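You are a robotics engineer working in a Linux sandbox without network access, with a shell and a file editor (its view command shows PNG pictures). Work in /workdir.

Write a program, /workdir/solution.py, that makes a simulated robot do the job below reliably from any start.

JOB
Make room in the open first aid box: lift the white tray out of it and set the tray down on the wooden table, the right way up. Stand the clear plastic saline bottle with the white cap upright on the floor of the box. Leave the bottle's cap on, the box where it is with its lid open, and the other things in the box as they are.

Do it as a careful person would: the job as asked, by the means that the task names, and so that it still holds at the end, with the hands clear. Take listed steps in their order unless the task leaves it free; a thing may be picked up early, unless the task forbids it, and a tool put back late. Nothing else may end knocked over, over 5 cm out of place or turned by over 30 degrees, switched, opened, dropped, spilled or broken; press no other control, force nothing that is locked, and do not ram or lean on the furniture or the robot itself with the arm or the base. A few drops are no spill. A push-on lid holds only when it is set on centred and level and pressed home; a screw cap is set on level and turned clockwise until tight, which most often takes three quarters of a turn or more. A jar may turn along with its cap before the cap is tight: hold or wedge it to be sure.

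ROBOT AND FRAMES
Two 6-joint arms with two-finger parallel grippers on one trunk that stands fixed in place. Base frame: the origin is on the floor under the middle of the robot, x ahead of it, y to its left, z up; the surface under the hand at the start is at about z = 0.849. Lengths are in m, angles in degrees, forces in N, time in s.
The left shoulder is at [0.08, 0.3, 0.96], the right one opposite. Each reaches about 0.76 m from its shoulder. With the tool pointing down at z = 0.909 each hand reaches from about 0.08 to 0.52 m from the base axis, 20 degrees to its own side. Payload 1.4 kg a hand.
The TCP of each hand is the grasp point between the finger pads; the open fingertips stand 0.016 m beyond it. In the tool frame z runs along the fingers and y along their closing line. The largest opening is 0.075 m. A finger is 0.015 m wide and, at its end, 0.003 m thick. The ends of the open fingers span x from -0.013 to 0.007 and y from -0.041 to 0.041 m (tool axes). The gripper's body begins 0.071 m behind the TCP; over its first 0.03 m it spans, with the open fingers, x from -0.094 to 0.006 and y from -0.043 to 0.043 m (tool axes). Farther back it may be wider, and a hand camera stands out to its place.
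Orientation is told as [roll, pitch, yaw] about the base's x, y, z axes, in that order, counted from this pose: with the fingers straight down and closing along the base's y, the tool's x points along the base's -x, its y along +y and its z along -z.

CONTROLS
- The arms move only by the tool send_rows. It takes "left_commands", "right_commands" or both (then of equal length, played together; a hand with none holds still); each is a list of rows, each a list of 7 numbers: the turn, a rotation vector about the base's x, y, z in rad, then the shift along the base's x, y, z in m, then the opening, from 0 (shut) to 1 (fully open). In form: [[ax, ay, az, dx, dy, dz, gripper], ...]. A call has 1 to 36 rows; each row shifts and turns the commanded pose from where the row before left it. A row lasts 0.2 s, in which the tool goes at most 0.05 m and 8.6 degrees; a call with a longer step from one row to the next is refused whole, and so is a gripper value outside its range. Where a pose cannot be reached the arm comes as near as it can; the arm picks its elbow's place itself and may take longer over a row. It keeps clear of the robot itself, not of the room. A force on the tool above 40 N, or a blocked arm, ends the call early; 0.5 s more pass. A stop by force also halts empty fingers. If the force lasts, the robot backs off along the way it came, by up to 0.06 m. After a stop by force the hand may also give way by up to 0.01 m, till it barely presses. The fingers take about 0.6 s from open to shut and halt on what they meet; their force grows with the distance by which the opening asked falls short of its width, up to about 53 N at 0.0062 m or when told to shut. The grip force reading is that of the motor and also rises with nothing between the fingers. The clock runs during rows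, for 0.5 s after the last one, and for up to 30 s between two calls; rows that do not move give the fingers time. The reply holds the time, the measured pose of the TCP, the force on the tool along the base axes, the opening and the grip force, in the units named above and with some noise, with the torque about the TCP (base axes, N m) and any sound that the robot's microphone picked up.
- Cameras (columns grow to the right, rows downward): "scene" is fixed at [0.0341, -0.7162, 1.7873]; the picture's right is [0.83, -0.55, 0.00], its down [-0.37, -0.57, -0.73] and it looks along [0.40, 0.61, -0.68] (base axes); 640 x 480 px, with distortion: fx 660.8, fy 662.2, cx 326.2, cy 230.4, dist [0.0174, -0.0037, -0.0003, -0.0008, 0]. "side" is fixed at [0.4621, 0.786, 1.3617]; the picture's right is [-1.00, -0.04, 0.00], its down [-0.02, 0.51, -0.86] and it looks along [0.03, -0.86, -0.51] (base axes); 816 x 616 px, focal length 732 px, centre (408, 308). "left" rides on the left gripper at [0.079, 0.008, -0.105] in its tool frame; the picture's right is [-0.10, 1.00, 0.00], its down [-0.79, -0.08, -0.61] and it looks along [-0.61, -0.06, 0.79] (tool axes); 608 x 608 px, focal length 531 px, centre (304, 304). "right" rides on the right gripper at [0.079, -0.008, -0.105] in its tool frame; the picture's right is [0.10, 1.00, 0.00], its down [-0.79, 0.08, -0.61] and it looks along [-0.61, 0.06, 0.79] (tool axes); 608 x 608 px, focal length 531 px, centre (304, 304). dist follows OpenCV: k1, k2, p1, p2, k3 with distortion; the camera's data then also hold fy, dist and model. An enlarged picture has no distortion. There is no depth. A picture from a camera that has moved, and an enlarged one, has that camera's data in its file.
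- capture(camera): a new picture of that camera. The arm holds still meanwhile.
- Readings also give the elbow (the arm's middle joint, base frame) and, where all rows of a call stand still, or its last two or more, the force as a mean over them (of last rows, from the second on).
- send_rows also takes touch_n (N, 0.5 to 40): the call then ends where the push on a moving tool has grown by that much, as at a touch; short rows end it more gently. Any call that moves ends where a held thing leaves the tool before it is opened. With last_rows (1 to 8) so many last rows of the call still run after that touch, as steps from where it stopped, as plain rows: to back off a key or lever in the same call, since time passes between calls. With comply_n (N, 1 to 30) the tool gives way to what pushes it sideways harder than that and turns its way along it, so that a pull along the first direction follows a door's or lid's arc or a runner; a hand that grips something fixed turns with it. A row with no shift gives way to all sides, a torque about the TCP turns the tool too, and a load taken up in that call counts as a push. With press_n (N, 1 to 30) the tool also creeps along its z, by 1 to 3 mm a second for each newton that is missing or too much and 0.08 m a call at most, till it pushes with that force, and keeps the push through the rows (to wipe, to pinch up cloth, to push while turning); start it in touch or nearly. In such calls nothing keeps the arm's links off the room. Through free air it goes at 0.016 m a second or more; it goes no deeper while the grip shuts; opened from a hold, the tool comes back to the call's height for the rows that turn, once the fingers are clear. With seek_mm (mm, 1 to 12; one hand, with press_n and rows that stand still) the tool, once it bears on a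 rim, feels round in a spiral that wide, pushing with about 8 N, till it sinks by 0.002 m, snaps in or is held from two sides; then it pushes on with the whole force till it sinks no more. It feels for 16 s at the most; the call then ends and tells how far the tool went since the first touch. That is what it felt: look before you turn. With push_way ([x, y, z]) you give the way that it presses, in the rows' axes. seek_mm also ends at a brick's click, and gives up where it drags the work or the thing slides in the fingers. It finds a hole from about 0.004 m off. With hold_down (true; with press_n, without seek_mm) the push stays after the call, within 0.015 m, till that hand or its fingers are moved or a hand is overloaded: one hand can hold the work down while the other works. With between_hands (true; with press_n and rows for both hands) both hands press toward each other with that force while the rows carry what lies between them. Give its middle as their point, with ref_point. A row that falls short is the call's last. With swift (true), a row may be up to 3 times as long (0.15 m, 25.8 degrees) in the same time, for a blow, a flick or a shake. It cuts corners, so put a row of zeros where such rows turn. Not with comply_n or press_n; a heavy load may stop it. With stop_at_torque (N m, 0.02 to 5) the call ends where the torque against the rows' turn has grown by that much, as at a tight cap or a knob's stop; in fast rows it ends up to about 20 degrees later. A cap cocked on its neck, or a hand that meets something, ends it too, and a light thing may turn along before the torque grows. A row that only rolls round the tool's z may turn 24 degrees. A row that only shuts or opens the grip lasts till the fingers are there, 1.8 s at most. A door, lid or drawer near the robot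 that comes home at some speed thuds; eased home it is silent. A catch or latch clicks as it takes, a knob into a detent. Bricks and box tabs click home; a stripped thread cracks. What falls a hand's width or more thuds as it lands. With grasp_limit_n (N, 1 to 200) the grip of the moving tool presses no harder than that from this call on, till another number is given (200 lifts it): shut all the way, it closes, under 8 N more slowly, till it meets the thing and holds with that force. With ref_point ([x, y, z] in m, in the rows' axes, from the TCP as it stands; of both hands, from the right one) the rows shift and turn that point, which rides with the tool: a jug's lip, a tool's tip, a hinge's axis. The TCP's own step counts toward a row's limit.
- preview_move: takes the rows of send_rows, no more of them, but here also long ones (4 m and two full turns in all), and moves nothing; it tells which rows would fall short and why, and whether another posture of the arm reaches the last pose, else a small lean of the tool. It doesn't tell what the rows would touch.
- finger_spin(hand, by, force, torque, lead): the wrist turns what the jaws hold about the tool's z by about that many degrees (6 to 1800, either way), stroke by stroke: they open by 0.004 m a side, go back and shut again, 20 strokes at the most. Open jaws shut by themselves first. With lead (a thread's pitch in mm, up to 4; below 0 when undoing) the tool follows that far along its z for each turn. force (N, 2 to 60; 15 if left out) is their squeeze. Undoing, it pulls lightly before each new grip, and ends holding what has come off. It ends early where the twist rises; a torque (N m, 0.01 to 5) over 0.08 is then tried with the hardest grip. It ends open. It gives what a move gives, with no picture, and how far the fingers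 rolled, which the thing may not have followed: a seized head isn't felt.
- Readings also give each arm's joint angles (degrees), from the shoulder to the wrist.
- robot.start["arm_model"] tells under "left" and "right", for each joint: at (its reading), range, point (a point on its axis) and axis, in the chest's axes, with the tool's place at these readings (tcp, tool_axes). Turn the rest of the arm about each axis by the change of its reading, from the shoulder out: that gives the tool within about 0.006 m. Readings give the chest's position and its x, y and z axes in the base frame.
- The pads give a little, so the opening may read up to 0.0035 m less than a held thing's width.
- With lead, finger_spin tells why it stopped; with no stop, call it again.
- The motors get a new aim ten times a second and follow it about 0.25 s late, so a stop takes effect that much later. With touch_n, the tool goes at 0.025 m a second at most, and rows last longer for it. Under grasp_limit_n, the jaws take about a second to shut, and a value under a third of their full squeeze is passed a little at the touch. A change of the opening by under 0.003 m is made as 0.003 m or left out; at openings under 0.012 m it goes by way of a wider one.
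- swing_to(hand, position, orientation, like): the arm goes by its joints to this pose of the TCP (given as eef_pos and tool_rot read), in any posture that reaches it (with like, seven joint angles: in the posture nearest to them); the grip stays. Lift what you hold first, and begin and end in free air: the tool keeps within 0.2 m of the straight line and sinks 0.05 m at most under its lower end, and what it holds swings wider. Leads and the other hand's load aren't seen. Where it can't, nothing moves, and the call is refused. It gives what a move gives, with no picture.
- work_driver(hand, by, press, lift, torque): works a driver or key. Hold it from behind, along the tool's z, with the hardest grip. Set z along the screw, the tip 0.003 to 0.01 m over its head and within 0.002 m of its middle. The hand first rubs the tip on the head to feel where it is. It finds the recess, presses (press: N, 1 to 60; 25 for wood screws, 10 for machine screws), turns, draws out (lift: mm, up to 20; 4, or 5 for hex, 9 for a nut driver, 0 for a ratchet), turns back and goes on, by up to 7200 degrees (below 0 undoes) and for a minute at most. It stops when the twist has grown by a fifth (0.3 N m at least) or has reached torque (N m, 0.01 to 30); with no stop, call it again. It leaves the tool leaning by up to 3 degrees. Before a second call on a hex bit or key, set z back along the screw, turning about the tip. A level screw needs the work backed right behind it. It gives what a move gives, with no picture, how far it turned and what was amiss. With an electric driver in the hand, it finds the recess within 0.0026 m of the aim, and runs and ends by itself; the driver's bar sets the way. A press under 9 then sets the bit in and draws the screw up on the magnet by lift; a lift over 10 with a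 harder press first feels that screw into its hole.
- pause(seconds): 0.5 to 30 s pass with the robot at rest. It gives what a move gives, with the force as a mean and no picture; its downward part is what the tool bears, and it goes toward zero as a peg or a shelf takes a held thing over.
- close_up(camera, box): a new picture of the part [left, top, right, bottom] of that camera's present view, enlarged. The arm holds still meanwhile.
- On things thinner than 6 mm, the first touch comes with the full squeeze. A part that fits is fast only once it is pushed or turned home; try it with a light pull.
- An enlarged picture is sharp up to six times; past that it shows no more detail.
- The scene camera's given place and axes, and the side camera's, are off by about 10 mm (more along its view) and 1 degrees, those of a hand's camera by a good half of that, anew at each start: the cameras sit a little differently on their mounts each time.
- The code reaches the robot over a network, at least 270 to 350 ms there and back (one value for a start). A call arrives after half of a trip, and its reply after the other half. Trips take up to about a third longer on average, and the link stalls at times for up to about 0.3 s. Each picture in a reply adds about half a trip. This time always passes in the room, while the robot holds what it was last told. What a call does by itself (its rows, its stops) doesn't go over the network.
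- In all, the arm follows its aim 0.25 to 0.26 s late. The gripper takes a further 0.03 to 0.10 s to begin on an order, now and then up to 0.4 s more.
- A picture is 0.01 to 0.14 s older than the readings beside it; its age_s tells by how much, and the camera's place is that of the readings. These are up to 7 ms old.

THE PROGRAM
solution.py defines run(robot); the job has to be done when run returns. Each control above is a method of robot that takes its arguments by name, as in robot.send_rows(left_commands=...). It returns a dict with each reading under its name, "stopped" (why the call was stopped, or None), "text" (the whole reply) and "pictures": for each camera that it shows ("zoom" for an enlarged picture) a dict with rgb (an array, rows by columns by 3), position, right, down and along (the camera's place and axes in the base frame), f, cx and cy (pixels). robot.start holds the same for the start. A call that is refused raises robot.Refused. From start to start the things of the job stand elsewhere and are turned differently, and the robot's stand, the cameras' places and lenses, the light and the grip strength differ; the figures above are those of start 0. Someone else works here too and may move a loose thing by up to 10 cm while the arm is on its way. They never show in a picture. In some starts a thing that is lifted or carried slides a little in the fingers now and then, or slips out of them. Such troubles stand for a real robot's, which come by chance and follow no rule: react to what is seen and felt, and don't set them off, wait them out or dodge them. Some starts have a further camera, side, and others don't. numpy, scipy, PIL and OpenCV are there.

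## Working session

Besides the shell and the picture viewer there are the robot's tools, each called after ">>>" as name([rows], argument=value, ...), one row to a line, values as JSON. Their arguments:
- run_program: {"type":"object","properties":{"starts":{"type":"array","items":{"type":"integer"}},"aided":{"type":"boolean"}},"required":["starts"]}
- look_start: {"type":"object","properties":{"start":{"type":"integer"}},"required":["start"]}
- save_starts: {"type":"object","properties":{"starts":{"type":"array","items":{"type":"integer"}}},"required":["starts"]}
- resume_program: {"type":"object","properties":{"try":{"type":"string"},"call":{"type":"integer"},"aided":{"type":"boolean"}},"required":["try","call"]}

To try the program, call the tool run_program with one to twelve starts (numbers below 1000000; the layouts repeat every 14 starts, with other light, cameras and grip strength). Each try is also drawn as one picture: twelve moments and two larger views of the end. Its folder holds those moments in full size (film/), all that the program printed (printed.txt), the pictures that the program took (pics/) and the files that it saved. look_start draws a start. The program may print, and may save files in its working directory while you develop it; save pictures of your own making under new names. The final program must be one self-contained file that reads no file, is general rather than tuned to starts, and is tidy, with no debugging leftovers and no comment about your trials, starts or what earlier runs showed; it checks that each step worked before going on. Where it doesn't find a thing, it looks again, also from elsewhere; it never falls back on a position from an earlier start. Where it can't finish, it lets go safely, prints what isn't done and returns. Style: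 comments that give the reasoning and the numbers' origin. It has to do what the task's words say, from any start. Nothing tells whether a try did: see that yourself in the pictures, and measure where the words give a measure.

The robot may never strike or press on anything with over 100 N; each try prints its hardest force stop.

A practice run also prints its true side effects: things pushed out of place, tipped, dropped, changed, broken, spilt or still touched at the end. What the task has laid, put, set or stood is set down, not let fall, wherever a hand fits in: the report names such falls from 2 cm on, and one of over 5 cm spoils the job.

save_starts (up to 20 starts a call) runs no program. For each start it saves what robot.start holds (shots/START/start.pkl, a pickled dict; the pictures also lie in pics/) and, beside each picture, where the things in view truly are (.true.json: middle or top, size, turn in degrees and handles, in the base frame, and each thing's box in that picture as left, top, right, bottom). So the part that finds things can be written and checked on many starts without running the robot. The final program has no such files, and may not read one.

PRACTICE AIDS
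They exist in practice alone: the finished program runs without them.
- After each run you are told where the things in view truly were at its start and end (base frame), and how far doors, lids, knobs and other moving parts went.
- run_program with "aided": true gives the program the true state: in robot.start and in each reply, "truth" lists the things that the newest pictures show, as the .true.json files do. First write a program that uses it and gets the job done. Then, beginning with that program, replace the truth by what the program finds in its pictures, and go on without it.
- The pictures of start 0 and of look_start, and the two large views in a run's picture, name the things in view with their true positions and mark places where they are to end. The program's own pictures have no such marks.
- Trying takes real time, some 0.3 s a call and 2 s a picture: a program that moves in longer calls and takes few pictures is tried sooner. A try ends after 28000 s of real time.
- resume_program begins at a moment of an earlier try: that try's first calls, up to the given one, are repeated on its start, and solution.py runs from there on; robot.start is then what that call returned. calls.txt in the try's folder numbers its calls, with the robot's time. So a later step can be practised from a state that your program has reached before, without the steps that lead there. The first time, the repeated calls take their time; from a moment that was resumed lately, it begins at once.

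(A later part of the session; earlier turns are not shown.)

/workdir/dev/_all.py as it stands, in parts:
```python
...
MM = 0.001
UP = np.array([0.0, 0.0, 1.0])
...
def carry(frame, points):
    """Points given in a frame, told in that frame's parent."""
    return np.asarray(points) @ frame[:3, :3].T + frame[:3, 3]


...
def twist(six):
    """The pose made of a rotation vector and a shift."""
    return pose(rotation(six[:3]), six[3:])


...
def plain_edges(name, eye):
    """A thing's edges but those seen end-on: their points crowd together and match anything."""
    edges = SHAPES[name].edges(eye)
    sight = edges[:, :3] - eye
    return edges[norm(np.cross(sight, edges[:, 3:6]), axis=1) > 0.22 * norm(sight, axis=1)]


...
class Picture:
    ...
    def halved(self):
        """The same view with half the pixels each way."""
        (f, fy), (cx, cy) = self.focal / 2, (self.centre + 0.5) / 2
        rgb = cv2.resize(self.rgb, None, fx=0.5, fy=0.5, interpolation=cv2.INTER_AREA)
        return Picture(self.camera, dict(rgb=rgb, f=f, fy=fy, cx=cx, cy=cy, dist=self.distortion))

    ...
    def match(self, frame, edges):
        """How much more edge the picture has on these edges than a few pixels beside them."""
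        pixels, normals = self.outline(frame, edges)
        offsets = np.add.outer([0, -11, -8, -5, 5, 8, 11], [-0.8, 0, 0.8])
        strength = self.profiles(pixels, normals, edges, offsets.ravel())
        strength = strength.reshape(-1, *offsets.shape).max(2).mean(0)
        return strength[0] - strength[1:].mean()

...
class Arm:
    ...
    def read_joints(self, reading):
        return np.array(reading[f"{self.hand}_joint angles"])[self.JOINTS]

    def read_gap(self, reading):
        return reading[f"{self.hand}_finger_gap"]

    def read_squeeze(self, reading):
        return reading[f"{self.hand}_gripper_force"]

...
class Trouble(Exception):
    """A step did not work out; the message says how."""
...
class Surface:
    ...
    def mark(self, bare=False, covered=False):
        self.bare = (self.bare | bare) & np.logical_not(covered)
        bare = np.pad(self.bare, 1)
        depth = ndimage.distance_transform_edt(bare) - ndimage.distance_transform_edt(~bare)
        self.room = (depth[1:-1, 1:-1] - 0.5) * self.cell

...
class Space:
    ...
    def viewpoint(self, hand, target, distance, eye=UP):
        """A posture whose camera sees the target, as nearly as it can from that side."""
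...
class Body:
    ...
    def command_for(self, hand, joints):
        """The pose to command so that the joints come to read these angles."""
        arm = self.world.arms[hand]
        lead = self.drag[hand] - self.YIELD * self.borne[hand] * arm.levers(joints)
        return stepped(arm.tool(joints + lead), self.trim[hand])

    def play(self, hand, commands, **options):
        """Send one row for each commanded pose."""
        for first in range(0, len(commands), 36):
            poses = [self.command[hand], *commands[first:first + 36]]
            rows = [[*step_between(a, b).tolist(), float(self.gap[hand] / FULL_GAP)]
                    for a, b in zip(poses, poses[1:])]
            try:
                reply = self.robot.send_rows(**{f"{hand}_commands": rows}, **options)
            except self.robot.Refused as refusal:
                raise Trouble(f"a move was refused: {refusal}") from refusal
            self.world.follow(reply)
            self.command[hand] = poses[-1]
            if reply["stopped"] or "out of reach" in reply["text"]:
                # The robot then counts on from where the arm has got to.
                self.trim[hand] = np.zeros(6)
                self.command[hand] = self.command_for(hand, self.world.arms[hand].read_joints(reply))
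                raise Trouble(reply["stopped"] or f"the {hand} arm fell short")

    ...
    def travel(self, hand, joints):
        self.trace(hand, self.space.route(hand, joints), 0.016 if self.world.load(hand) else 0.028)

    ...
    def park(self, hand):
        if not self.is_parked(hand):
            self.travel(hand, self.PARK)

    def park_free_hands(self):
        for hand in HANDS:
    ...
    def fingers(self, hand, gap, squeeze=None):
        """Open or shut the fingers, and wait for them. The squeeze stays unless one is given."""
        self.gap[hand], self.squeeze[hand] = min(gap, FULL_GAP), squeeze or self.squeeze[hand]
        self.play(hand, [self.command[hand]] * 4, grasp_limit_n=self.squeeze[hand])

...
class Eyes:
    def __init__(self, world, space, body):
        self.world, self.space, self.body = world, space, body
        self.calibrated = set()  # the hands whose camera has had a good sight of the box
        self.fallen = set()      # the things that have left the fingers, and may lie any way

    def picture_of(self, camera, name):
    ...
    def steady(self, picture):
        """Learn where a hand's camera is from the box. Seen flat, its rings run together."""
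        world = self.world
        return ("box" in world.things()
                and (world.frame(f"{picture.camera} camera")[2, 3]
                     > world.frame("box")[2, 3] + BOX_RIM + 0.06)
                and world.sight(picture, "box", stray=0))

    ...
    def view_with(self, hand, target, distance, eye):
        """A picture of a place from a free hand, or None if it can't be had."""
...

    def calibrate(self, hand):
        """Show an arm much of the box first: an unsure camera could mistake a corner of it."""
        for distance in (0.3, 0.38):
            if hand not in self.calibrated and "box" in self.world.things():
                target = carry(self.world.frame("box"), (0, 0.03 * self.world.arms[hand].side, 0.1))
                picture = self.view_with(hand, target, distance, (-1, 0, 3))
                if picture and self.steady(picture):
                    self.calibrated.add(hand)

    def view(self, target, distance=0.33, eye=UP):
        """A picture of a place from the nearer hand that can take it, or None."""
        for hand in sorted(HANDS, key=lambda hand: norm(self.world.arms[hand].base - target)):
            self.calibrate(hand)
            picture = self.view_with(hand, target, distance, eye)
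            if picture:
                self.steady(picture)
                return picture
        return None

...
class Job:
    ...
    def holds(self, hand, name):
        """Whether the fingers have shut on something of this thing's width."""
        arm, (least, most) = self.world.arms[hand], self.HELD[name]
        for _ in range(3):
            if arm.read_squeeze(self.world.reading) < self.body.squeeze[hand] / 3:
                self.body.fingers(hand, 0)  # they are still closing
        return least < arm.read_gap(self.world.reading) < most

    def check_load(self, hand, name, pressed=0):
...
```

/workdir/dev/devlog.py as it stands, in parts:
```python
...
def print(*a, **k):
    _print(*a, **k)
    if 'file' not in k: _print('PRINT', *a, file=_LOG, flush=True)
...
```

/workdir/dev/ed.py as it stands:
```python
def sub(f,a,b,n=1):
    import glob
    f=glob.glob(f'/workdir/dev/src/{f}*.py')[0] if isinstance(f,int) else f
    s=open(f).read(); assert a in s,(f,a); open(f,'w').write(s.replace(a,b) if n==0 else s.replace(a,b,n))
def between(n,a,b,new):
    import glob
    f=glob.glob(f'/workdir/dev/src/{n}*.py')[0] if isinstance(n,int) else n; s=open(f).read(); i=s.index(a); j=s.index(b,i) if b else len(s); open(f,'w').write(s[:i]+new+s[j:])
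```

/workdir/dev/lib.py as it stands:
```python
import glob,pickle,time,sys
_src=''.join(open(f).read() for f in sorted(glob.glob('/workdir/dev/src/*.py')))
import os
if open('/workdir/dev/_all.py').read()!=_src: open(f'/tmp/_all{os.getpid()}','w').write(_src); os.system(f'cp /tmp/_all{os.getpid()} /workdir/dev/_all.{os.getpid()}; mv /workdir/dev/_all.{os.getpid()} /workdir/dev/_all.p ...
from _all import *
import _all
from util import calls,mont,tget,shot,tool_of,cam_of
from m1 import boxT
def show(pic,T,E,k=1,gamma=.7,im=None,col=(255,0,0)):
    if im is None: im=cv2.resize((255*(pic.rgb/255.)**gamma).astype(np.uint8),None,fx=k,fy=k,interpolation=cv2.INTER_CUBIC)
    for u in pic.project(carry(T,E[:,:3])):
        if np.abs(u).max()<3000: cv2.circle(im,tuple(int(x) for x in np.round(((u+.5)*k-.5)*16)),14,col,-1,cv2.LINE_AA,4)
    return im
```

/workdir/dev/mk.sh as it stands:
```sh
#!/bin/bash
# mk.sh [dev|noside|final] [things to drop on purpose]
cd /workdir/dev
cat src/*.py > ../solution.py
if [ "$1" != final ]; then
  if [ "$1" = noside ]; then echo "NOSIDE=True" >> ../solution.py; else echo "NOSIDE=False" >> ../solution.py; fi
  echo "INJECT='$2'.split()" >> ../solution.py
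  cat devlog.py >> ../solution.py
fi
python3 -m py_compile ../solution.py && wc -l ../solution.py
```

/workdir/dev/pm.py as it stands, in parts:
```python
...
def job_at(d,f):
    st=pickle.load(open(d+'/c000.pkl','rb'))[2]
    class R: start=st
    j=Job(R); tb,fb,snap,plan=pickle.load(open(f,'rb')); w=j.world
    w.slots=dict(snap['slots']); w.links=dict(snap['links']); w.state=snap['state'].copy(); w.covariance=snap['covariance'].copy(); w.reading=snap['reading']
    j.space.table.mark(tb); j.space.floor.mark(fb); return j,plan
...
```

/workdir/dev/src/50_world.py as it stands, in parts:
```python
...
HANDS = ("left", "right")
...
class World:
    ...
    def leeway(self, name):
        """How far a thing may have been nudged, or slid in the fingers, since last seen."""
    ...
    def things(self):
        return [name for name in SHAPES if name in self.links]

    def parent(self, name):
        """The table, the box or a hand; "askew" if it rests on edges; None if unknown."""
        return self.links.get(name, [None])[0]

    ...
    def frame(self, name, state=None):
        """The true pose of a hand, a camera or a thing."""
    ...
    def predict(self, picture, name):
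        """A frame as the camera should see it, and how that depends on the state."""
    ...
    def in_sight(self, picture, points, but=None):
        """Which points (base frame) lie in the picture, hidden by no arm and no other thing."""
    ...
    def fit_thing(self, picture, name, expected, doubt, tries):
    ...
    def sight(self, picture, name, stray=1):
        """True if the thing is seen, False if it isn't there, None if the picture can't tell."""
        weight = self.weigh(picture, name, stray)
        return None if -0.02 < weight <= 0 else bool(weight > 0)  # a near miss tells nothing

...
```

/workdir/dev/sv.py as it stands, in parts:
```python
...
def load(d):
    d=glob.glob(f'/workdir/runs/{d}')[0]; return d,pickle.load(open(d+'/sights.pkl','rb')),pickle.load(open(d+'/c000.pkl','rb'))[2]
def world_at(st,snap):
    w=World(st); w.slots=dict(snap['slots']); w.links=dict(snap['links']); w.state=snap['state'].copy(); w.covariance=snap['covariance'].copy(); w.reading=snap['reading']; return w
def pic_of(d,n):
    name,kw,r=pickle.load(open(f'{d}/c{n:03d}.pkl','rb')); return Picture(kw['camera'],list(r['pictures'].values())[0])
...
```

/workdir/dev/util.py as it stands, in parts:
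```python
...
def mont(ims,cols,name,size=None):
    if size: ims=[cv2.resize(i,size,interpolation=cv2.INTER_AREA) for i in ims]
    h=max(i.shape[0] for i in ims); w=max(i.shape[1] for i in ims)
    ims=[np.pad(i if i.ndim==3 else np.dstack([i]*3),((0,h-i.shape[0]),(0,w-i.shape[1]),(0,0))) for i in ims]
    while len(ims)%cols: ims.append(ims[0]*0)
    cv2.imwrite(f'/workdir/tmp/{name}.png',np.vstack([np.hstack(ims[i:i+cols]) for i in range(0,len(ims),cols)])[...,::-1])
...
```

```bash
cd /workdir/dev && cat > /tmp/e.py <<'EOF'
import sys; sys.path.insert(0,'/workdir/dev')
from ed import *
between(70,'''                # The robot then counts on''','''                raise Trouble(reply["stopped"]''','''                self.anchor(hand)  # the robot now counts on from where the arm has got to
''')
sub(70,'''    def play(self, hand''','''    def anchor(self, hand):
        """Work out the commanded pose afresh, from where the arm rests."""
        arm, reading = self.world.arms[hand], self.world.reading
        if arm.read_gap(reading) < MM:  # whatever it bore has gone
            self.borne[hand] = 0
        self.trim[hand] = np.zeros(6)
        self.command[hand] = self.command_for(hand, arm.read_joints(reading))

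    def play(self, hand''')
sub(70,'''            self.travel(hand, self.PARK)
''','''            self.travel(hand, self.PARK)
            self.anchor(hand)  # here it surely touches nothing
''')
between(90,'''        for _ in range(3):
            if arm.read_squeeze''','''        return least < arm''','''        for _ in range(3):
            if (arm.read_gap(self.world.reading) > least
                    and arm.read_squeeze(self.world.reading) < self.body.squeeze[hand] / 3):
                self.body.fingers(hand, 0)  # they are still closing
''')
EOF
python3 /tmp/e.py; cd ../runs/015_start6;  n=$(grep -n "PLAN tray" log.txt | head -1 | cut -d: -f1); tail -n +$n log.txt | grep -v "close_up\|capture" | cut -c1-200 | head -32; echo; cd ../015_start8; grep -A9 "STOP" log.txt | cut -c1-200
```

```text
PLAN tray places=698 ('left', 48, array([-12. , -62.4,  23.5]), 'table', array([545., 340.,   0.]), 0, 0.06) 0.3s errors [ 0.1 -0.1 -0.  -0.7 -1.5  1.1] [-0.4  0.3 -0.1 -0.5  0.8 -0.6]
[32] send_rows fingers<pick<_pick left n=4 t=98.2 F=[0.1, 0.7, 0.2] gap=0.0281 gf=0.0 
   route [0. 0.] [0. 0.] 0.0s
[33] send_rows travel left n=19 t=102.8 F=[-10.8, 5.5, -5.9] gap=0.0281 gf=0.0 
     miss [-0.1 -0.4 -0.3  3.3 -0.2  2.2] q [ 24.  42.  48.  43. 108.  16.] trim [ 0.1  0.3  0.1 -1.1  0.4 -0.6] at [ 609.    95.5 1019. ]
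   sight#10 left tray@box -0.02 q=0.16 rel [-0.  0.  0.  0.  0. -0.] now [618.6 158.4 934.2] yaw -0.5 tilt 0.9
   sight#11 left tray@box -0.01 q=0.18 rel [-0.  0.  0.  0.  0. -0.] now [618.6 158.4 934.2] yaw -0.5 tilt 0.9
   sight#12 scene tray@box +0.01 q=0.23 rel [-0.  -0.  -0.  -0.1 -0.5  0.3] now [618.6 157.9 934.3] yaw -0.6 tilt 0.9
[36] send_rows straight left n=7 t=107.2 F=[5.6, -2.2, 1.7] gap=0.0281 gf=0.2 
     miss [ 0.3  0.6 -0.2 -2.2 -0.3 -5. ] q [ 25.  40.  60.  35. 108.  16.] trim [-0.1 -0.1  0.3  0.4  0.6  2.9] at [603.6  95.  981.9]
[37] send_rows straight left n=3 t=108.6 F=[1.7, 0.4, -0.3] gap=0.0281 gf=0.1 
     miss [-0.1 -0.1  0.1 -0.1  0.   0.1] q [ 25.  40.  59.  35. 108.  16.] trim [-0.  -0.   0.3  0.5  0.6  2.8] at [605.7  95.3 987. ]
   sight#13 left tray@box -0.04 q=0.13 rel [ 0. -0.  0.  0.  0. -0.] now [618.6 157.9 934.3] yaw -0.6 tilt 0.9
   sight#14 left tray@box -0.02 q=0.17 rel [ 0. -0.  0.  0.  0. -0.] now [618.6 157.9 934.3] yaw -0.6 tilt 0.9
PRINT Trouble: the tray is not where it was.
[40] send_rows rise left n=6 t=112.4 F=[-6.4, 4.1, -2.7] gap=0.0281 gf=0.0 
     miss [-0.1 -0.3  0.4  0.7  0.8  3.1] q [ 25.  43.  45.  46. 108.  16.] trim [ 0.1  0.2 -0.   0.   0.1  0.6] at [ 606.1   95.8 1030.2]
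   route [0. 0.] [0. 0.] 0.1s
[41] send_rows travel left n=19 t=117.1 F=[1.2, 2.9, 1.1] gap=0.0281 gf=0.0 
     miss [ 0.2  0.1  0.  -1.8 -0.3  0.5] q [  1. -50. 120.  56.  91.   0.] trim [-0.1  0.1 -0.1  1.3  0.3  0.3] at [ 257.2  299.6 1096.7]
   sight#15 scene box@table +0.15 q=0.47 rel [ 0.   0.1  0.1  0.1  0.2 -0.2] now [618.2  92.7 841.2] yaw -0.2 tilt 0.1
   adopt...
   sight#16 scene tray@box +0.20 q=0.42 rel [ 0.4 -0.3 -0.2 -0.2 -0.2  0.7] now [618.5 158.6 933.8] yaw -0.4 tilt 0.7
   sight#17 scene tray@box +0.20 q=0.42 rel [ 0.4 -0.3 -0.2 -0.2  0.2  0.7] now [618.5 158.6 933.8] yaw -0.4 tilt 0.7
   sight#18 scene tray@box +0.20 q=0.42 rel [ 0.4 -0.3 -0.2 -0.2  0.6  0.7] now [618.4 158.5 933.9] yaw -0.4 tilt 0.7
   adopt ['scene'] tray True [0.42, 0.42, 0.42, 0.4, 0.39, 0.37] 3.9s ('box', array([618.4, 158.5, 933.9]), 1)
   sight#19 scene tray@box +0.24 q=0.45 rel [ 0.1 -0.1 -0.1 -0.2 -0.5  0.6] now [618.4 158.2 934.1] yaw -0.5 tilt 0.8
   sight#20 scene bottle@table +0.30 q=0.51 rel [-0. -0. -0. -0.  0.  0.] now [470.3 -66.9 841.3] yaw -0.2 tilt 0.1
   route [0. 0.] [0. 0.] 0.0s
[46] send_rows travel left n=25 t=130.3 F=[-6.9, 1.3, -3.9] gap=0.0281 gf=0.0 
     miss [-0.5  0.   0.1  0.6  0.   0.8] q [  5.  37.  47.  68. 110. -94.] trim [ 0.3  0.  -0.1  0.8  0.3 -0.3] at [ 586.7  355.4 1064. ]
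[47] send_rows fingers<view_with<view<survey_table left n=4 t=132.3 F=[-5.2, 1.4, -3.2] gap=0.0748 gf=0.1 

[173] send_rows straight left n=14 t=472.8 F=[0.6, -0.6, -0.1] gap=0.0 gf=0.0 STOP stopped in row 11 (left hand): the held thing left the tool; the commanded pose is now the measured one
PRINT Trouble: stopped in row 11 (left hand): the held thing left the tool; the commanded pose is now the measured one.
[174] send_rows fingers<holds<get_clear<step left n=4 t=474.4 F=[-0.6, 0.3, -0.6] gap=0.0 gf=0.0 
[175] send_rows fingers<holds<get_clear<step left n=4 t=476.0 F=[0.7, -0.6, -0.4] gap=0.0 gf=0.1 
[176] send_rows fingers<holds<get_clear<step left n=4 t=477.6 F=[-0.5, 0.9, 0.5] gap=0.0 gf=0.1 
[177] send_rows fingers<let_go<get_clear<step left n=4 t=479.4 F=[1.5, -2.2, 1.1] gap=0.0182 gf=0.1 
[178] send_rows rise left n=17 t=483.7 F=[5.9, -7.6, 2.8] gap=0.0182 gf=0.1 
     miss [  2.9   2.2   0.3  -1.1   2.7 -24.5] q [55. 43. 41. 10. 90.  0.] trim [-2.  -1.5 -0.2  0.7 -1.9 15. ] at [ 441.3 -254.3 1183.5]
   route [0. 0.] [0. 0.] 0.1s
[179] send_rows travel left n=27 t=489.9 F=[0.3, -1.7, 1.9] gap=0.0182 gf=0.0 
```

```bash
cd /workdir/dev && export OMP_NUM_THREADS=1 OPENBLAS_NUM_THREADS=1; python3 sv.py 015_start6 10 13 c34 12; grep "sight#.* left tray@box\|sight#.* left tray@askew" ../runs/015_start6/log.txt | cut -c1-150
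```

```text
   sight#10 left tray@box -0.02 q=0.16 rel [-0.  0.  0.  0.  0. -0.] now [618.6 158.4 934.2] yaw -0.5 tilt 0.9
   sight#11 left tray@box -0.01 q=0.18 rel [-0.  0.  0.  0.  0. -0.] now [618.6 158.4 934.2] yaw -0.5 tilt 0.9
   sight#13 left tray@box -0.04 q=0.13 rel [ 0. -0.  0.  0.  0. -0.] now [618.6 157.9 934.3] yaw -0.6 tilt 0.9
   sight#14 left tray@box -0.02 q=0.17 rel [ 0. -0.  0.  0.  0. -0.] now [618.6 157.9 934.3] yaw -0.6 tilt 0.9
   sight#22 left tray@box -0.02 q=0.17 rel [ 0.  0. -0.  0. -0.  0.] now [619.7 155.4 937.4] yaw -0.9 tilt 0.8
   sight#23 left tray@box -0.00 q=0.21 rel [ 0.  0. -0.  0. -0.  0.] now [619.7 155.4 937.4] yaw -0.9 tilt 0.8
   sight#25 left tray@box +0.02 q=0.26 rel [ 0.1 -0.   1.3 -3.3 -3.9  2.7] now [618.5 152.1 939.4] yaw -0.8 tilt 0.8
   sight#26 left tray@box +0.01 q=0.28 rel [-0.  -0.2 -0.  -0.2 -0.4 -0.3] now [617.9 152.4 938.9] yaw -0.8 tilt 0.8
   sight#29 left tray@box +0.16 q=0.40 rel [ 0.1 -0.9 -0.3 -1.2 -0.6  1.8] now [614.1 144.9 934.8] yaw -0.2 tilt 0.8
   sight#31 left tray@box +0.16 q=0.40 rel [ 0.1 -0.9 -0.3 -1.2 -0.2  1.8] now [614.1 144.9 934.8] yaw -0.2 tilt 0.8
   sight#33 left tray@box +0.16 q=0.40 rel [ 0.1 -0.9 -0.3 -1.2  0.2  1.8] now [614.1 144.9 934.8] yaw -0.2 tilt 0.8
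   sight#36 left tray@askew +0.05 q=0.33 rel [ 1.9 -2.1  0.1 31.3  6.   2.8] now [711.4  78.  897.3] yaw 20.9 tilt 50.9
   sight#37 left tray@box +0.08 q=0.35 rel [ 0.2  0.6 -0.4  1.2 -0.   1.2] now [614.6  56.1 934.2] yaw 179.7 tilt 0.5
   sight#39 left tray@box +0.08 q=0.35 rel [ 0.2  0.6 -0.4  1.2  0.4  1.2] now [614.6  56.2 934.2] yaw 179.8 tilt 0.5
   sight#42 left tray@box +0.16 q=0.40 rel [ 0.1 -0.1 -0.  -0.4  0.5  0.6] now [614.  144.9 934.7] yaw -0.3 tilt 0.8
   sight#44 left tray@box +0.02 q=0.26 rel [-0.5 -0.3  0.1 -0.2 -3.2  2.3] now [613.6 144.8 934.9] yaw -0.4 tilt 0.8
   sight#45 left tray@box +0.07 q=0.36 rel [ 0.2 -0.2  0.2  0.2  1.8 -1.2] now [613.3 145.5 935. ] yaw -0.4 tilt 0.9
   sight#46 left tray@box +0.01 q=0.24 rel [-0.1 -0.   0.   0.   0.1  0.3] now [613.3 145.5 935.1] yaw -0.4 tilt 0.9
```

View /workdir/tmp/a.png

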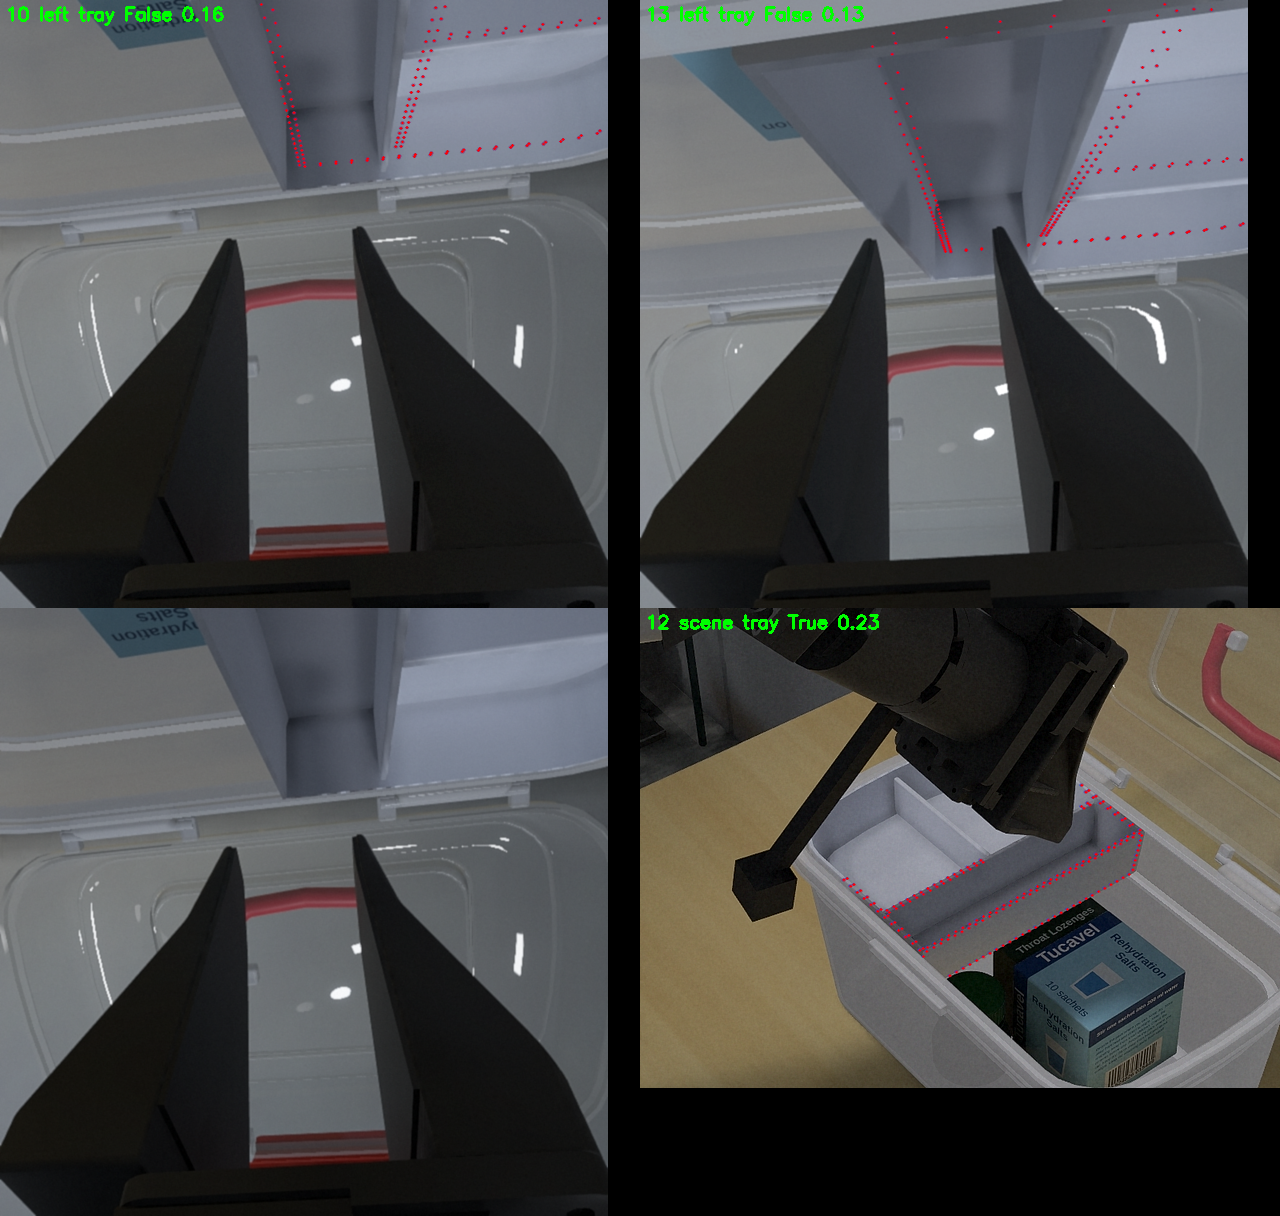

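```bash
cd /workdir/dev && export OMP_NUM_THREADS=1 OPENBLAS_NUM_THREADS=1; cat > t14.py <<'EOF'
from sv import *
d,S,st=load(sys.argv[1]); ims=[]
for i in sys.argv[2:]:
    n,cam,name,r,b,a,q=S[int(i)]; full=pic_of(d,n)
    for k in (1,4):
        pic=full.halved(); w=world_at(st,b); ex,sl=w.predict(pic,name); doubt=k*(2*sl@w.covariance@sl.T+w.SIGHT_NOISE)+w.leeway(name)
        f=w.fit_thing(pic,name,ex,doubt,8); F=ex@twist(f.twist); E=plain_edges(name,inv(F)[:3,3]); E=E[w.in_sight(pic,carry(w.frame(cam+' camera')@F,E[:,:3]),name)]
        print(i,k,round(f.quality,2),'raw',round(pic.match(F,E),2),f.count,np.degrees(f.twist[:3]).round(1),(f.twist[3:]*1e3).round(1),'sd',np.degrees(np.diag(doubt)[:3]**.5).round(1),(np.diag(doubt)[3:]**.5*1e3).round(1))
        ims.append(show(full,F,E))
mont(ims,4 if len(ims)>4 else 2,'a')
EOF
python3 t14.py 015_start6 10 13; grep -n "PLAN" ../runs/015_start6/log.txt | cut -c1-220; sed -n 1,40p ../runs/015_start6/log.txt | grep sight | cut -c1-160
```

```text
10 1 0.18 raw 0.19 160 [0.1 0.2 1. ] [-1.7 -9.3 12.5] sd [1.2 1.2 1.4] [4.2 7.9 6.3]
10 4 0.27 raw 0.27 144 [ 0.3 -3.9  3.6] [ -5.9 -12.    7.4] sd [2.4 2.4 2.7] [ 8.4 13.2 12.5]
13 1 0.17 raw 0.15 167 [-0.5 -1.5  1.8] [ 0.1 -8.7 11.2] sd [1.2 1.2 1.4] [4.1 7.7 6.3]
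13 4 0.21 raw 0.22 199 [-0.2 -6.2 -0.8] [13.  -3.4  3.6] sd [2.4 2.4 2.7] [ 8.1 12.7 12.6]
74:PLAN tray places=698 ('left', 48, array([-12. , -62.4,  23.5]), 'table', array([545., 340.,   0.]), 0, 0.06) 0.3s errors [ 0.1 -0.1 -0.  -0.7 -1.5  1.1] [-0.4  0.3 -0.1 -0.5  0.8 -0.6]
142:PLAN tray places=734 ('left', 48, array([-12. , -62.4,  23.5]), 'table', array([545., 340.,   0.]), 0, 0.06) 0.4s errors [ 0.1 -0.  -0.  -0.7 -1.5  1.1] [-0.4  0.3 -0.1 -0.5  0.8 -0.6]
253:PLAN tray places=839 ('left', 48, array([-12. , -62.4,  23.5]), 'table', array([545., 340.,   0.]), 0, 0.06) 0.4s errors [-0.8  0.5  0.1 -0.7 -3.7  0.5] [-0.6 -0.1 -0.1  0.4  0.8 -1.2]
355:PLAN bottle places=10 ('left', 60, array([ -0.,  -0., 129.]), 'box', array([-4., 72.,  3.]), 0, 0.145) 0.5s errors [-1.1  0.3 -0.1  0.1 -4.3  0.1] [-0.3 -0.3 -0.2  1.   0.8 -1. ]
423:PLAN bottle places=10 ('left', 55, array([ -0. ,  -0. , 129.7]), 'box', array([-6., 72.,  3.]), 0, 0.145) 0.5s errors [-1.3  0.3 -0.1  0.2 -4.4  0.1] [-0.5 -0.4 -0.2  0.8  0.2 -1.1]
   sight#0 scene box@table +0.18 q=0.50 rel [ 0.2 -0.4  0.3 -8.3 -8.5 13. ] now [633.3  89.5 850.1] yaw 0.2 tilt 0.1
   sight#1 scene box@table +0.16 q=0.48 rel [ 0.1  0.  -0.  -0.1  0.   0.4] now [633.4  89.4 850.3] yaw 0.2 tilt 0.1
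   sight#2 scene tray@box +0.20 q=0.41 rel [ 0.4 -0.3 -0.4 -0.3 -0.6  1.3] now [633.1 155.3 942.9] yaw -0.3 tilt 0.7
   sight#3 scene tray@box +0.20 q=0.41 rel [ 0.4 -0.3 -0.4 -0.3 -0.1  1.3] now [633.1 155.3 942.9] yaw -0.3 tilt 0.7
   sight#4 scene tray@box +0.20 q=0.41 rel [ 0.4 -0.3 -0.4 -0.3  0.4  1.3] now [633.  155.2 943. ] yaw -0.3 tilt 0.7
   sight#5 scene tray@box +0.24 q=0.46 rel [ 0.1 -0.2 -0.2 -0.4 -0.8  1. ] now [632.9 154.9 943.6] yaw -0.5 tilt 0.9
   sight#6 scene bottle@table +0.31 q=0.52 rel [-0.1 -0.1 -0.   0.  -0.7  0.1] now [484.4 -70.2 850.7] yaw -0.1 tilt 0.1
   sight#7 scene bottle@table +0.31 q=0.52 rel [-0.  -0.  -0.  -0.   0.   0.1] now [484.4 -70.1 850.8] yaw -0.2 tilt 0.1
   sight#8 left box@table +0.05 q=0.46 rel [  2.1   1.3   0.1 -19.   16.5 -12.8] now [626.   92.7 848.9] yaw 0.4 tilt 0.1
```

View /workdir/tmp/a.png

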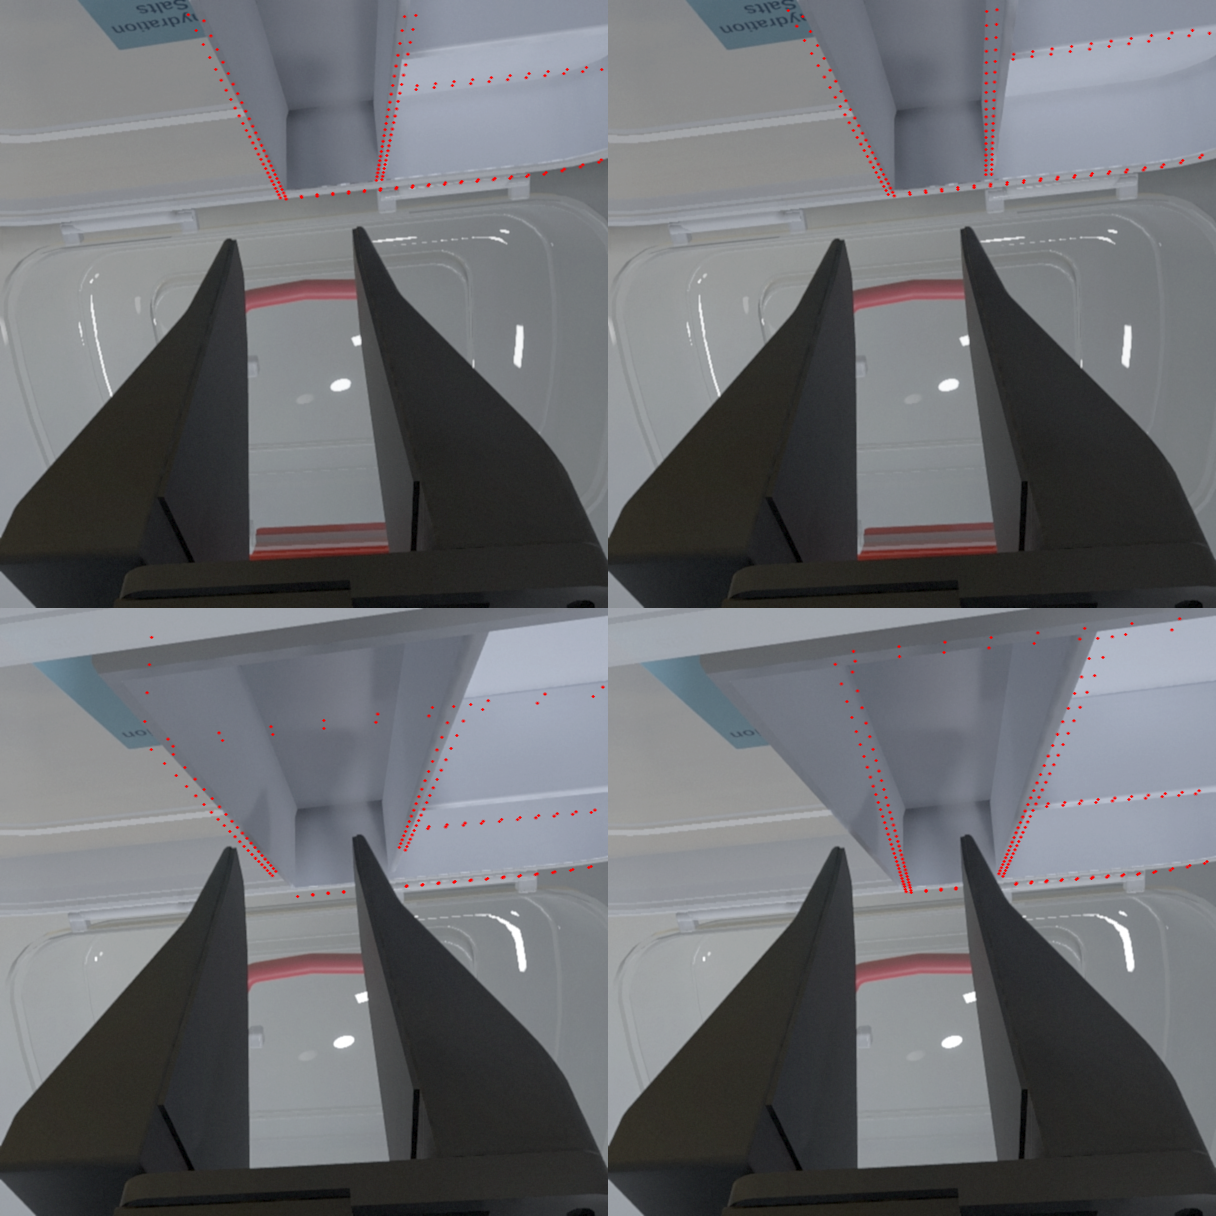

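```bash
cd /workdir/dev && export OMP_NUM_THREADS=1 OPENBLAS_NUM_THREADS=1; python3 sv.py 015_start6 8 9; for r in ../runs/013* ../runs/015*; do n=$(grep -n "PLAN tray" $r/log.txt | head -1 | cut -d: -f1); echo -n "${r:8}: "; head -$n $r/log.txt | grep "sight.* \(left\|right\) box" | awk '{printf "%s%s ", substr($2,1,1), $4}'; echo -n " | "; tail -n +$n $r/log.txt | grep "sight.* \(left\|right\) tray@box" | head -1 | cut -c13-82; done; sed -n 14,22p ../runs/015_start6/log.txt | cut -c1-200
```

```text
013_start37: l+0.04 r+0.15  | left tray@box -0.04 q=0.13 rel [0. 0. 0. 0. 0. 0.] now [551.3 313.8 95
013_start38: l+0.04 r+0.12  | left tray@box +0.05 q=0.33 rel [-0.4 -0.7 -0.6  0.5  3.9 -1.4] now [52
013_start44: l+0.04 r+0.11  | left tray@box +0.09 q=0.38 rel [-0.7  0.2 -0.9  1.1  5.2  0.1] now [49
013_start46: l+0.06 r+0.12  | left tray@box -0.03 q=0.17 rel [-0. -0.  0.  0. -0.  0.] now [544.3 19
013_start47: l+0.05 r+0.12  | right tray@box +0.05 q=0.30 rel [ 0.5 -0.1 -0.5  2.  -1.3  2.1] now [4
013_start48: l+0.07 r+0.15  | left tray@box +0.00 q=0.21 rel [ 0.4 -0.7  1.2 -2.9 -5.9 -0.1] now [60
013_start49: l+0.06 l+0.05 r+0.13  | left tray@box +0.04 q=0.27 rel [-0.   0.  -0.1 -2.5  0.1  1.4] now [58
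013_start50: l+0.05 r+0.14  | left tray@box +0.07 q=0.35 rel [-0.6  0.  -1.8  4.1  1.7 -1.5] now [53
013_start51: l+0.09 r+0.14  | left tray@box +0.04 q=0.29 rel [-0.1 -1.  -0.3  0.9  0.4 -1.8] now [54
013_start52: l+0.06 r+0.12  | left tray@box +0.08 q=0.38 rel [-0.2 -0.3 -0.5  1.5  2.2 -1. ] now [51
013_start53: l+0.07 r+0.12  | left tray@box +0.03 q=0.26 rel [-0.  -0.3 -0.4  1.6 -0.7 -1. ] now [48
013_start54: l+0.07 r+0.10  | left tray@box +0.06 q=0.30 rel [ 0.  -0.1 -0.1 -1.1  0.6  0.7] now [50
015_start0: l+0.13 r+0.10  | left tray@box -0.01 q=0.19 rel [ 0.  0.  0.  0. -0.  0.] now [561.3 31
015_start10: l+0.06 r+0.13  | left tray@box +0.03 q=0.26 rel [ 0.1 -0.1  0.3 -1.   0.2  0.2] now [51
015_start3: l+0.04 r+0.12  | left tray@box -0.01 q=0.18 rel [ 0.  0. -0. -0.  0. -0.] now [549.8 19
015_start4: l+0.03 r+0.10  | left tray@box -0.02 q=0.17 rel [ 0.  0. -0.  0.  0.  0.] now [552.4 16
015_start6: l+0.05 r+0.11  | left tray@box -0.02 q=0.16 rel [-0.  0.  0.  0.  0. -0.] now [618.6 15
015_start8: l+0.09 r+0.12  | left tray@box +0.07 q=0.34 rel [-0.2  0.1 -0.9  1.7  0.9 -0.8] now [54
   adopt ['scene'] box True [0.5, 0.5, 0.28, 0.28, 0.18, 0.17] 1.5s ('table', array([633.3,  89.5, 850.1]), 0)
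[6] close_up picture_of<look scene
   sight#1 scene box@table +0.16 q=0.48 rel [ 0.1  0.  -0.  -0.1  0.   0.4] now [633.4  89.4 850.3] yaw 0.2 tilt 0.1
[7] close_up picture_of<search scene
   adopt...
   sight#2 scene tray@box +0.20 q=0.41 rel [ 0.4 -0.3 -0.4 -0.3 -0.6  1.3] now [633.1 155.3 942.9] yaw -0.3 tilt 0.7
   sight#3 scene tray@box +0.20 q=0.41 rel [ 0.4 -0.3 -0.4 -0.3 -0.1  1.3] now [633.1 155.3 942.9] yaw -0.3 tilt 0.7
   sight#4 scene tray@box +0.20 q=0.41 rel [ 0.4 -0.3 -0.4 -0.3  0.4  1.3] now [633.  155.2 943. ] yaw -0.3 tilt 0.7
   adopt ['scene'] tray True [0.41, 0.41, 0.41, 0.38, 0.37, 0.35] 3.7s ('box', array([633. , 155.2, 943. ]), 1)
```

View /workdir/tmp/a.png

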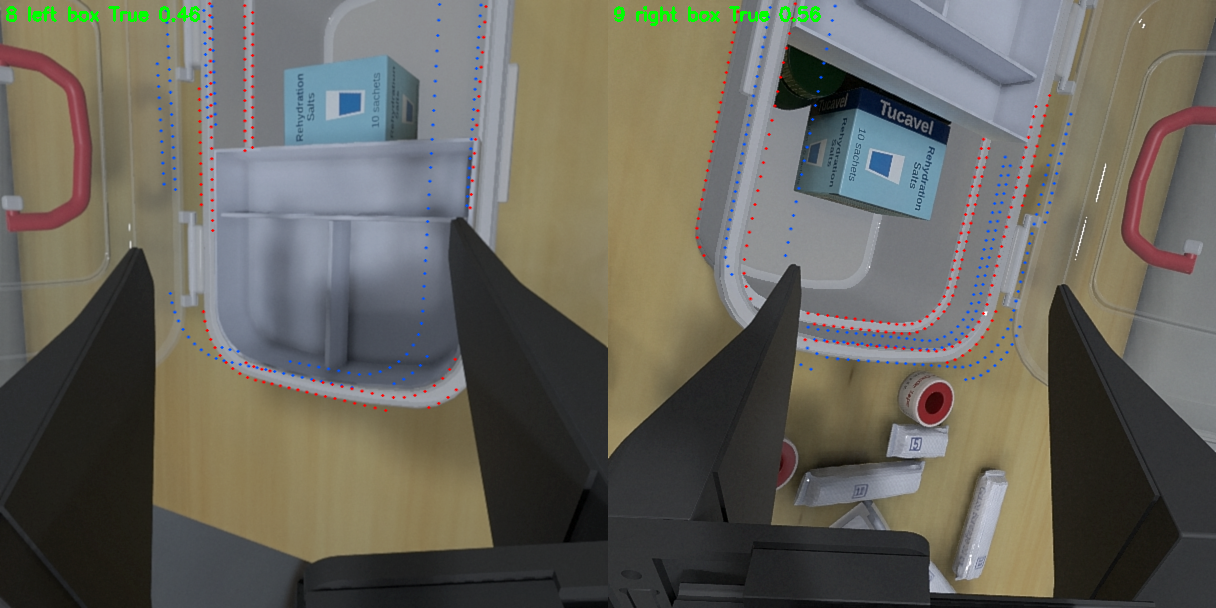

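```bash
cd /workdir/dev && export OMP_NUM_THREADS=1 OPENBLAS_NUM_THREADS=1; cat > /tmp/e.py <<'EOF'
import sys; sys.path.insert(0,'/workdir/dev')
from ed import *
between(80,'''    def calibrate(self, hand):''','''    def view(self, target''','''    def calibrate(self, hand):
        """Show an arm much of the box first: an unsure camera could mistake a corner of it.

        It takes two unlike postures to tell the joints' offsets apart.
        """
        world = self.world
        for distance, eye in ((0.3, (-1, 0, 3)), (0.3, (-4, 0, 3)), (0.38, (-1, 0, 2))):
            if self.box_sights[hand] < 2 and "box" in world.things():
                target = carry(world.frame("box"), (0, 0.03 * world.arms[hand].side, 0.1))
                picture = self.view_with(hand, target, distance, eye)
                if picture and self.steady(picture):
                    self.box_sights[hand] += 1
                    if world.parent("tray") == "box":  # it covers half of the box's edges
                        world.sight(picture, "tray")

''')
sub(80,'''        self.calibrated = set()  # the hands whose camera has had a good sight of the box
        self.fallen = set()      # the things that have left the fingers, and may lie any way
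''','''        self.box_sights = Counter()  # the good sights of the box that each hand's camera has had
        self.fallen = set()  # the things that have left the fingers, and may lie any way
''')
EOF
python3 /tmp/e.py; grep -n "calibrated" src/*.py; cat > t15.py <<'EOF'
from pm import *
for d in sorted(glob.glob('/workdir/runs/012*')+glob.glob('/workdir/runs/013_start4[67]')):
    j,plan=job_at(d,sorted(glob.glob(d+'/plan*tray.pkl'))[0]); w=j.world; j.space.table.mark(covered=True); o=d[14:]
    for hand in HANDS:
        for dist,eye in ((0.3,(-4,0,3)),):
            t=carry(w.frame('box'),(0,0.03*w.arms[hand].side,0.1)); q=j.space.viewpoint(hand,t,dist,np.array(eye)); o+=f' {hand} {None if q is None else q.round().astype(int)}'
    print(o)
EOF
python3 t15.py
```

```text
012_start34 left [19 28 49 72 94 35] right [35 35 47 58 95 76]
012_start35 left [ 37  24  58  77 112  26] right [ 45  36  39  78 106  59]
012_start36 left [ 27  12  75  68 109  17] right [ 50  39  38  71 105  75]
012_start37 left [ 3  4 81 66 91  8] right [48 37 52 46 92 88]
012_start38 left [ 29  10  77  70 110  18] right [ 50  35  43  71 105  76]
012_start39 left [ 40   9  74  78 114  29] right [ 50  21  63  65 106  76]
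012_start40 left [ 39  20  60  77 108  41] right [ 45  22  56  76 106  59]
012_start41 left [ 25  23  57  75 108  15] right [ 44  32  52  57 100  83]
012_start42 left [ 4 10 75 66 92  9] right [45 38 53 44 90 86]
012_start43 left [ 36  22  60  70 101  50] right [ 37  22  58  72 102  51]
012_start44 left [ 29   2  84  70 110  18] right [ 56  35  43  72 109  81]
012_start45 left [ 30  20  59  76 110  19] right [ 47  34  43  71 103  73]
013_start46 left [ 28  20  61  75 109  17] right [ 45  26  61  55 101  83]
013_start47 left [ 43   6  76  76 110  45] right [ 50  16  65  74 108  64]
```

```bash
cd /workdir/dev && export OMP_NUM_THREADS=1 OPENBLAS_NUM_THREADS=1; cat > /tmp/e.py <<'EOF'
import sys; sys.path.insert(0,'/workdir/dev')
from ed import *
between(80,'''        world = self.world
        for distance, eye in ((0.3''','''                if picture and self.steady(picture):''','''        world, arm = self.world, self.world.arms[hand]
        for distance, height in ((0.3, 1.5), (0.3, 0.4), (0.38, 1)):
            if self.box_sights[hand] < 2 and "box" in world.things():
                target = carry(world.frame("box"), (0, 0.03 * arm.side, 0.1))
                picture = self.view_with(hand, target, distance, arm.base + height * UP - target)
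''')
EOF
python3 /tmp/e.py; sed -i 's/for dist,eye in ((0.3,(-4,0,3)),):/for dist,hh in ((0.3,1.5),(0.3,.4)):/; s/np.array(eye))/w.arms[hand].base+hh*UP-t)/' t15.py; python3 t15.py; ./mk.sh noside
```

```text
012_start34 left [ 4 35 40 79 67 99] left [18 33 40 77 91  8] right [ 47  45  33  67 115 -83] right [26 42 35 65 75 30]
012_start35 left [ 41  24  60  77 119 -73] left [20 24 52 80 86 -3] right [ 53  32  53  69 118 -76] right [ 44  34  42  76 103   4]
012_start36 left [ 32  23  59  81 115 -83] left [14 17 64 76 90  5] right [29 41 37 72 65 94] right [40 29 57 59 87  2]
012_start37 left [ 19  13  71  74 116 -80] left [ 3 15 63 79 91  8] right [ 58  45  40  53 114 -86] right [34 42 48 46 61 55]
012_start38 left [ 0 19 64 79 65 96] left [16 14 67 76 90  6] right [28 37 41 73 64 94] right [39 26 58 61 86  1]
012_start39 left [ 42  12  69  81 119 -72] left [ 32  10  68  80 102   7] right [ 53  30  47  76 112 -92] right [39 26 52 73 87  0]
012_start40 left [10 18 66 74 63 91] left [26 12 71 68 88  2] right [ 21  20  60  73  68 101] right [37 18 60 72 93 11]
012_start41 left [ 30  24  58  74 115 -84] left [14 17 65 68 89  4] right [ 48  42  34  70 108 -96] right [36 41 33 71 85 -2]
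012_start42 left [ 21  18  67  74 117 -78] left [ 4 22 55 80 91  9] right [ 56  48  36  53 112 -88] right [32 47 42 49 59 53]
012_start43 left [14 29 50 77 65 95] left [27 22 58 71 89  3] right [15 27 53 76 65 96] right [28 23 56 72 89  4]
012_start44 left [ 34  12  72  80 116 -81] left [14  6 75 76 90  4] right [ 57  32  49  67 113 -87] right [45 38 34 78 90  5]
012_start45 left [ 35  23  58  77 116 -80] left [18 13 70 68 91  8] right [ 48  33  46  67 109 -95] right [35 28 54 63 84 -2]
013_start46 left [ 33  22  60  75 116 -82] left [16 13 70 68 91  7] right [ 47  41  33  72 108 -96] right [35 34 45 66 84 -3]
013_start47 left [ 47   9  74  74 115 -83] left [27  9 69 79 89  3] right [20 23 57 80 62 85] right [34 12 70 69 85 -4]
2075 ../solution.py
```

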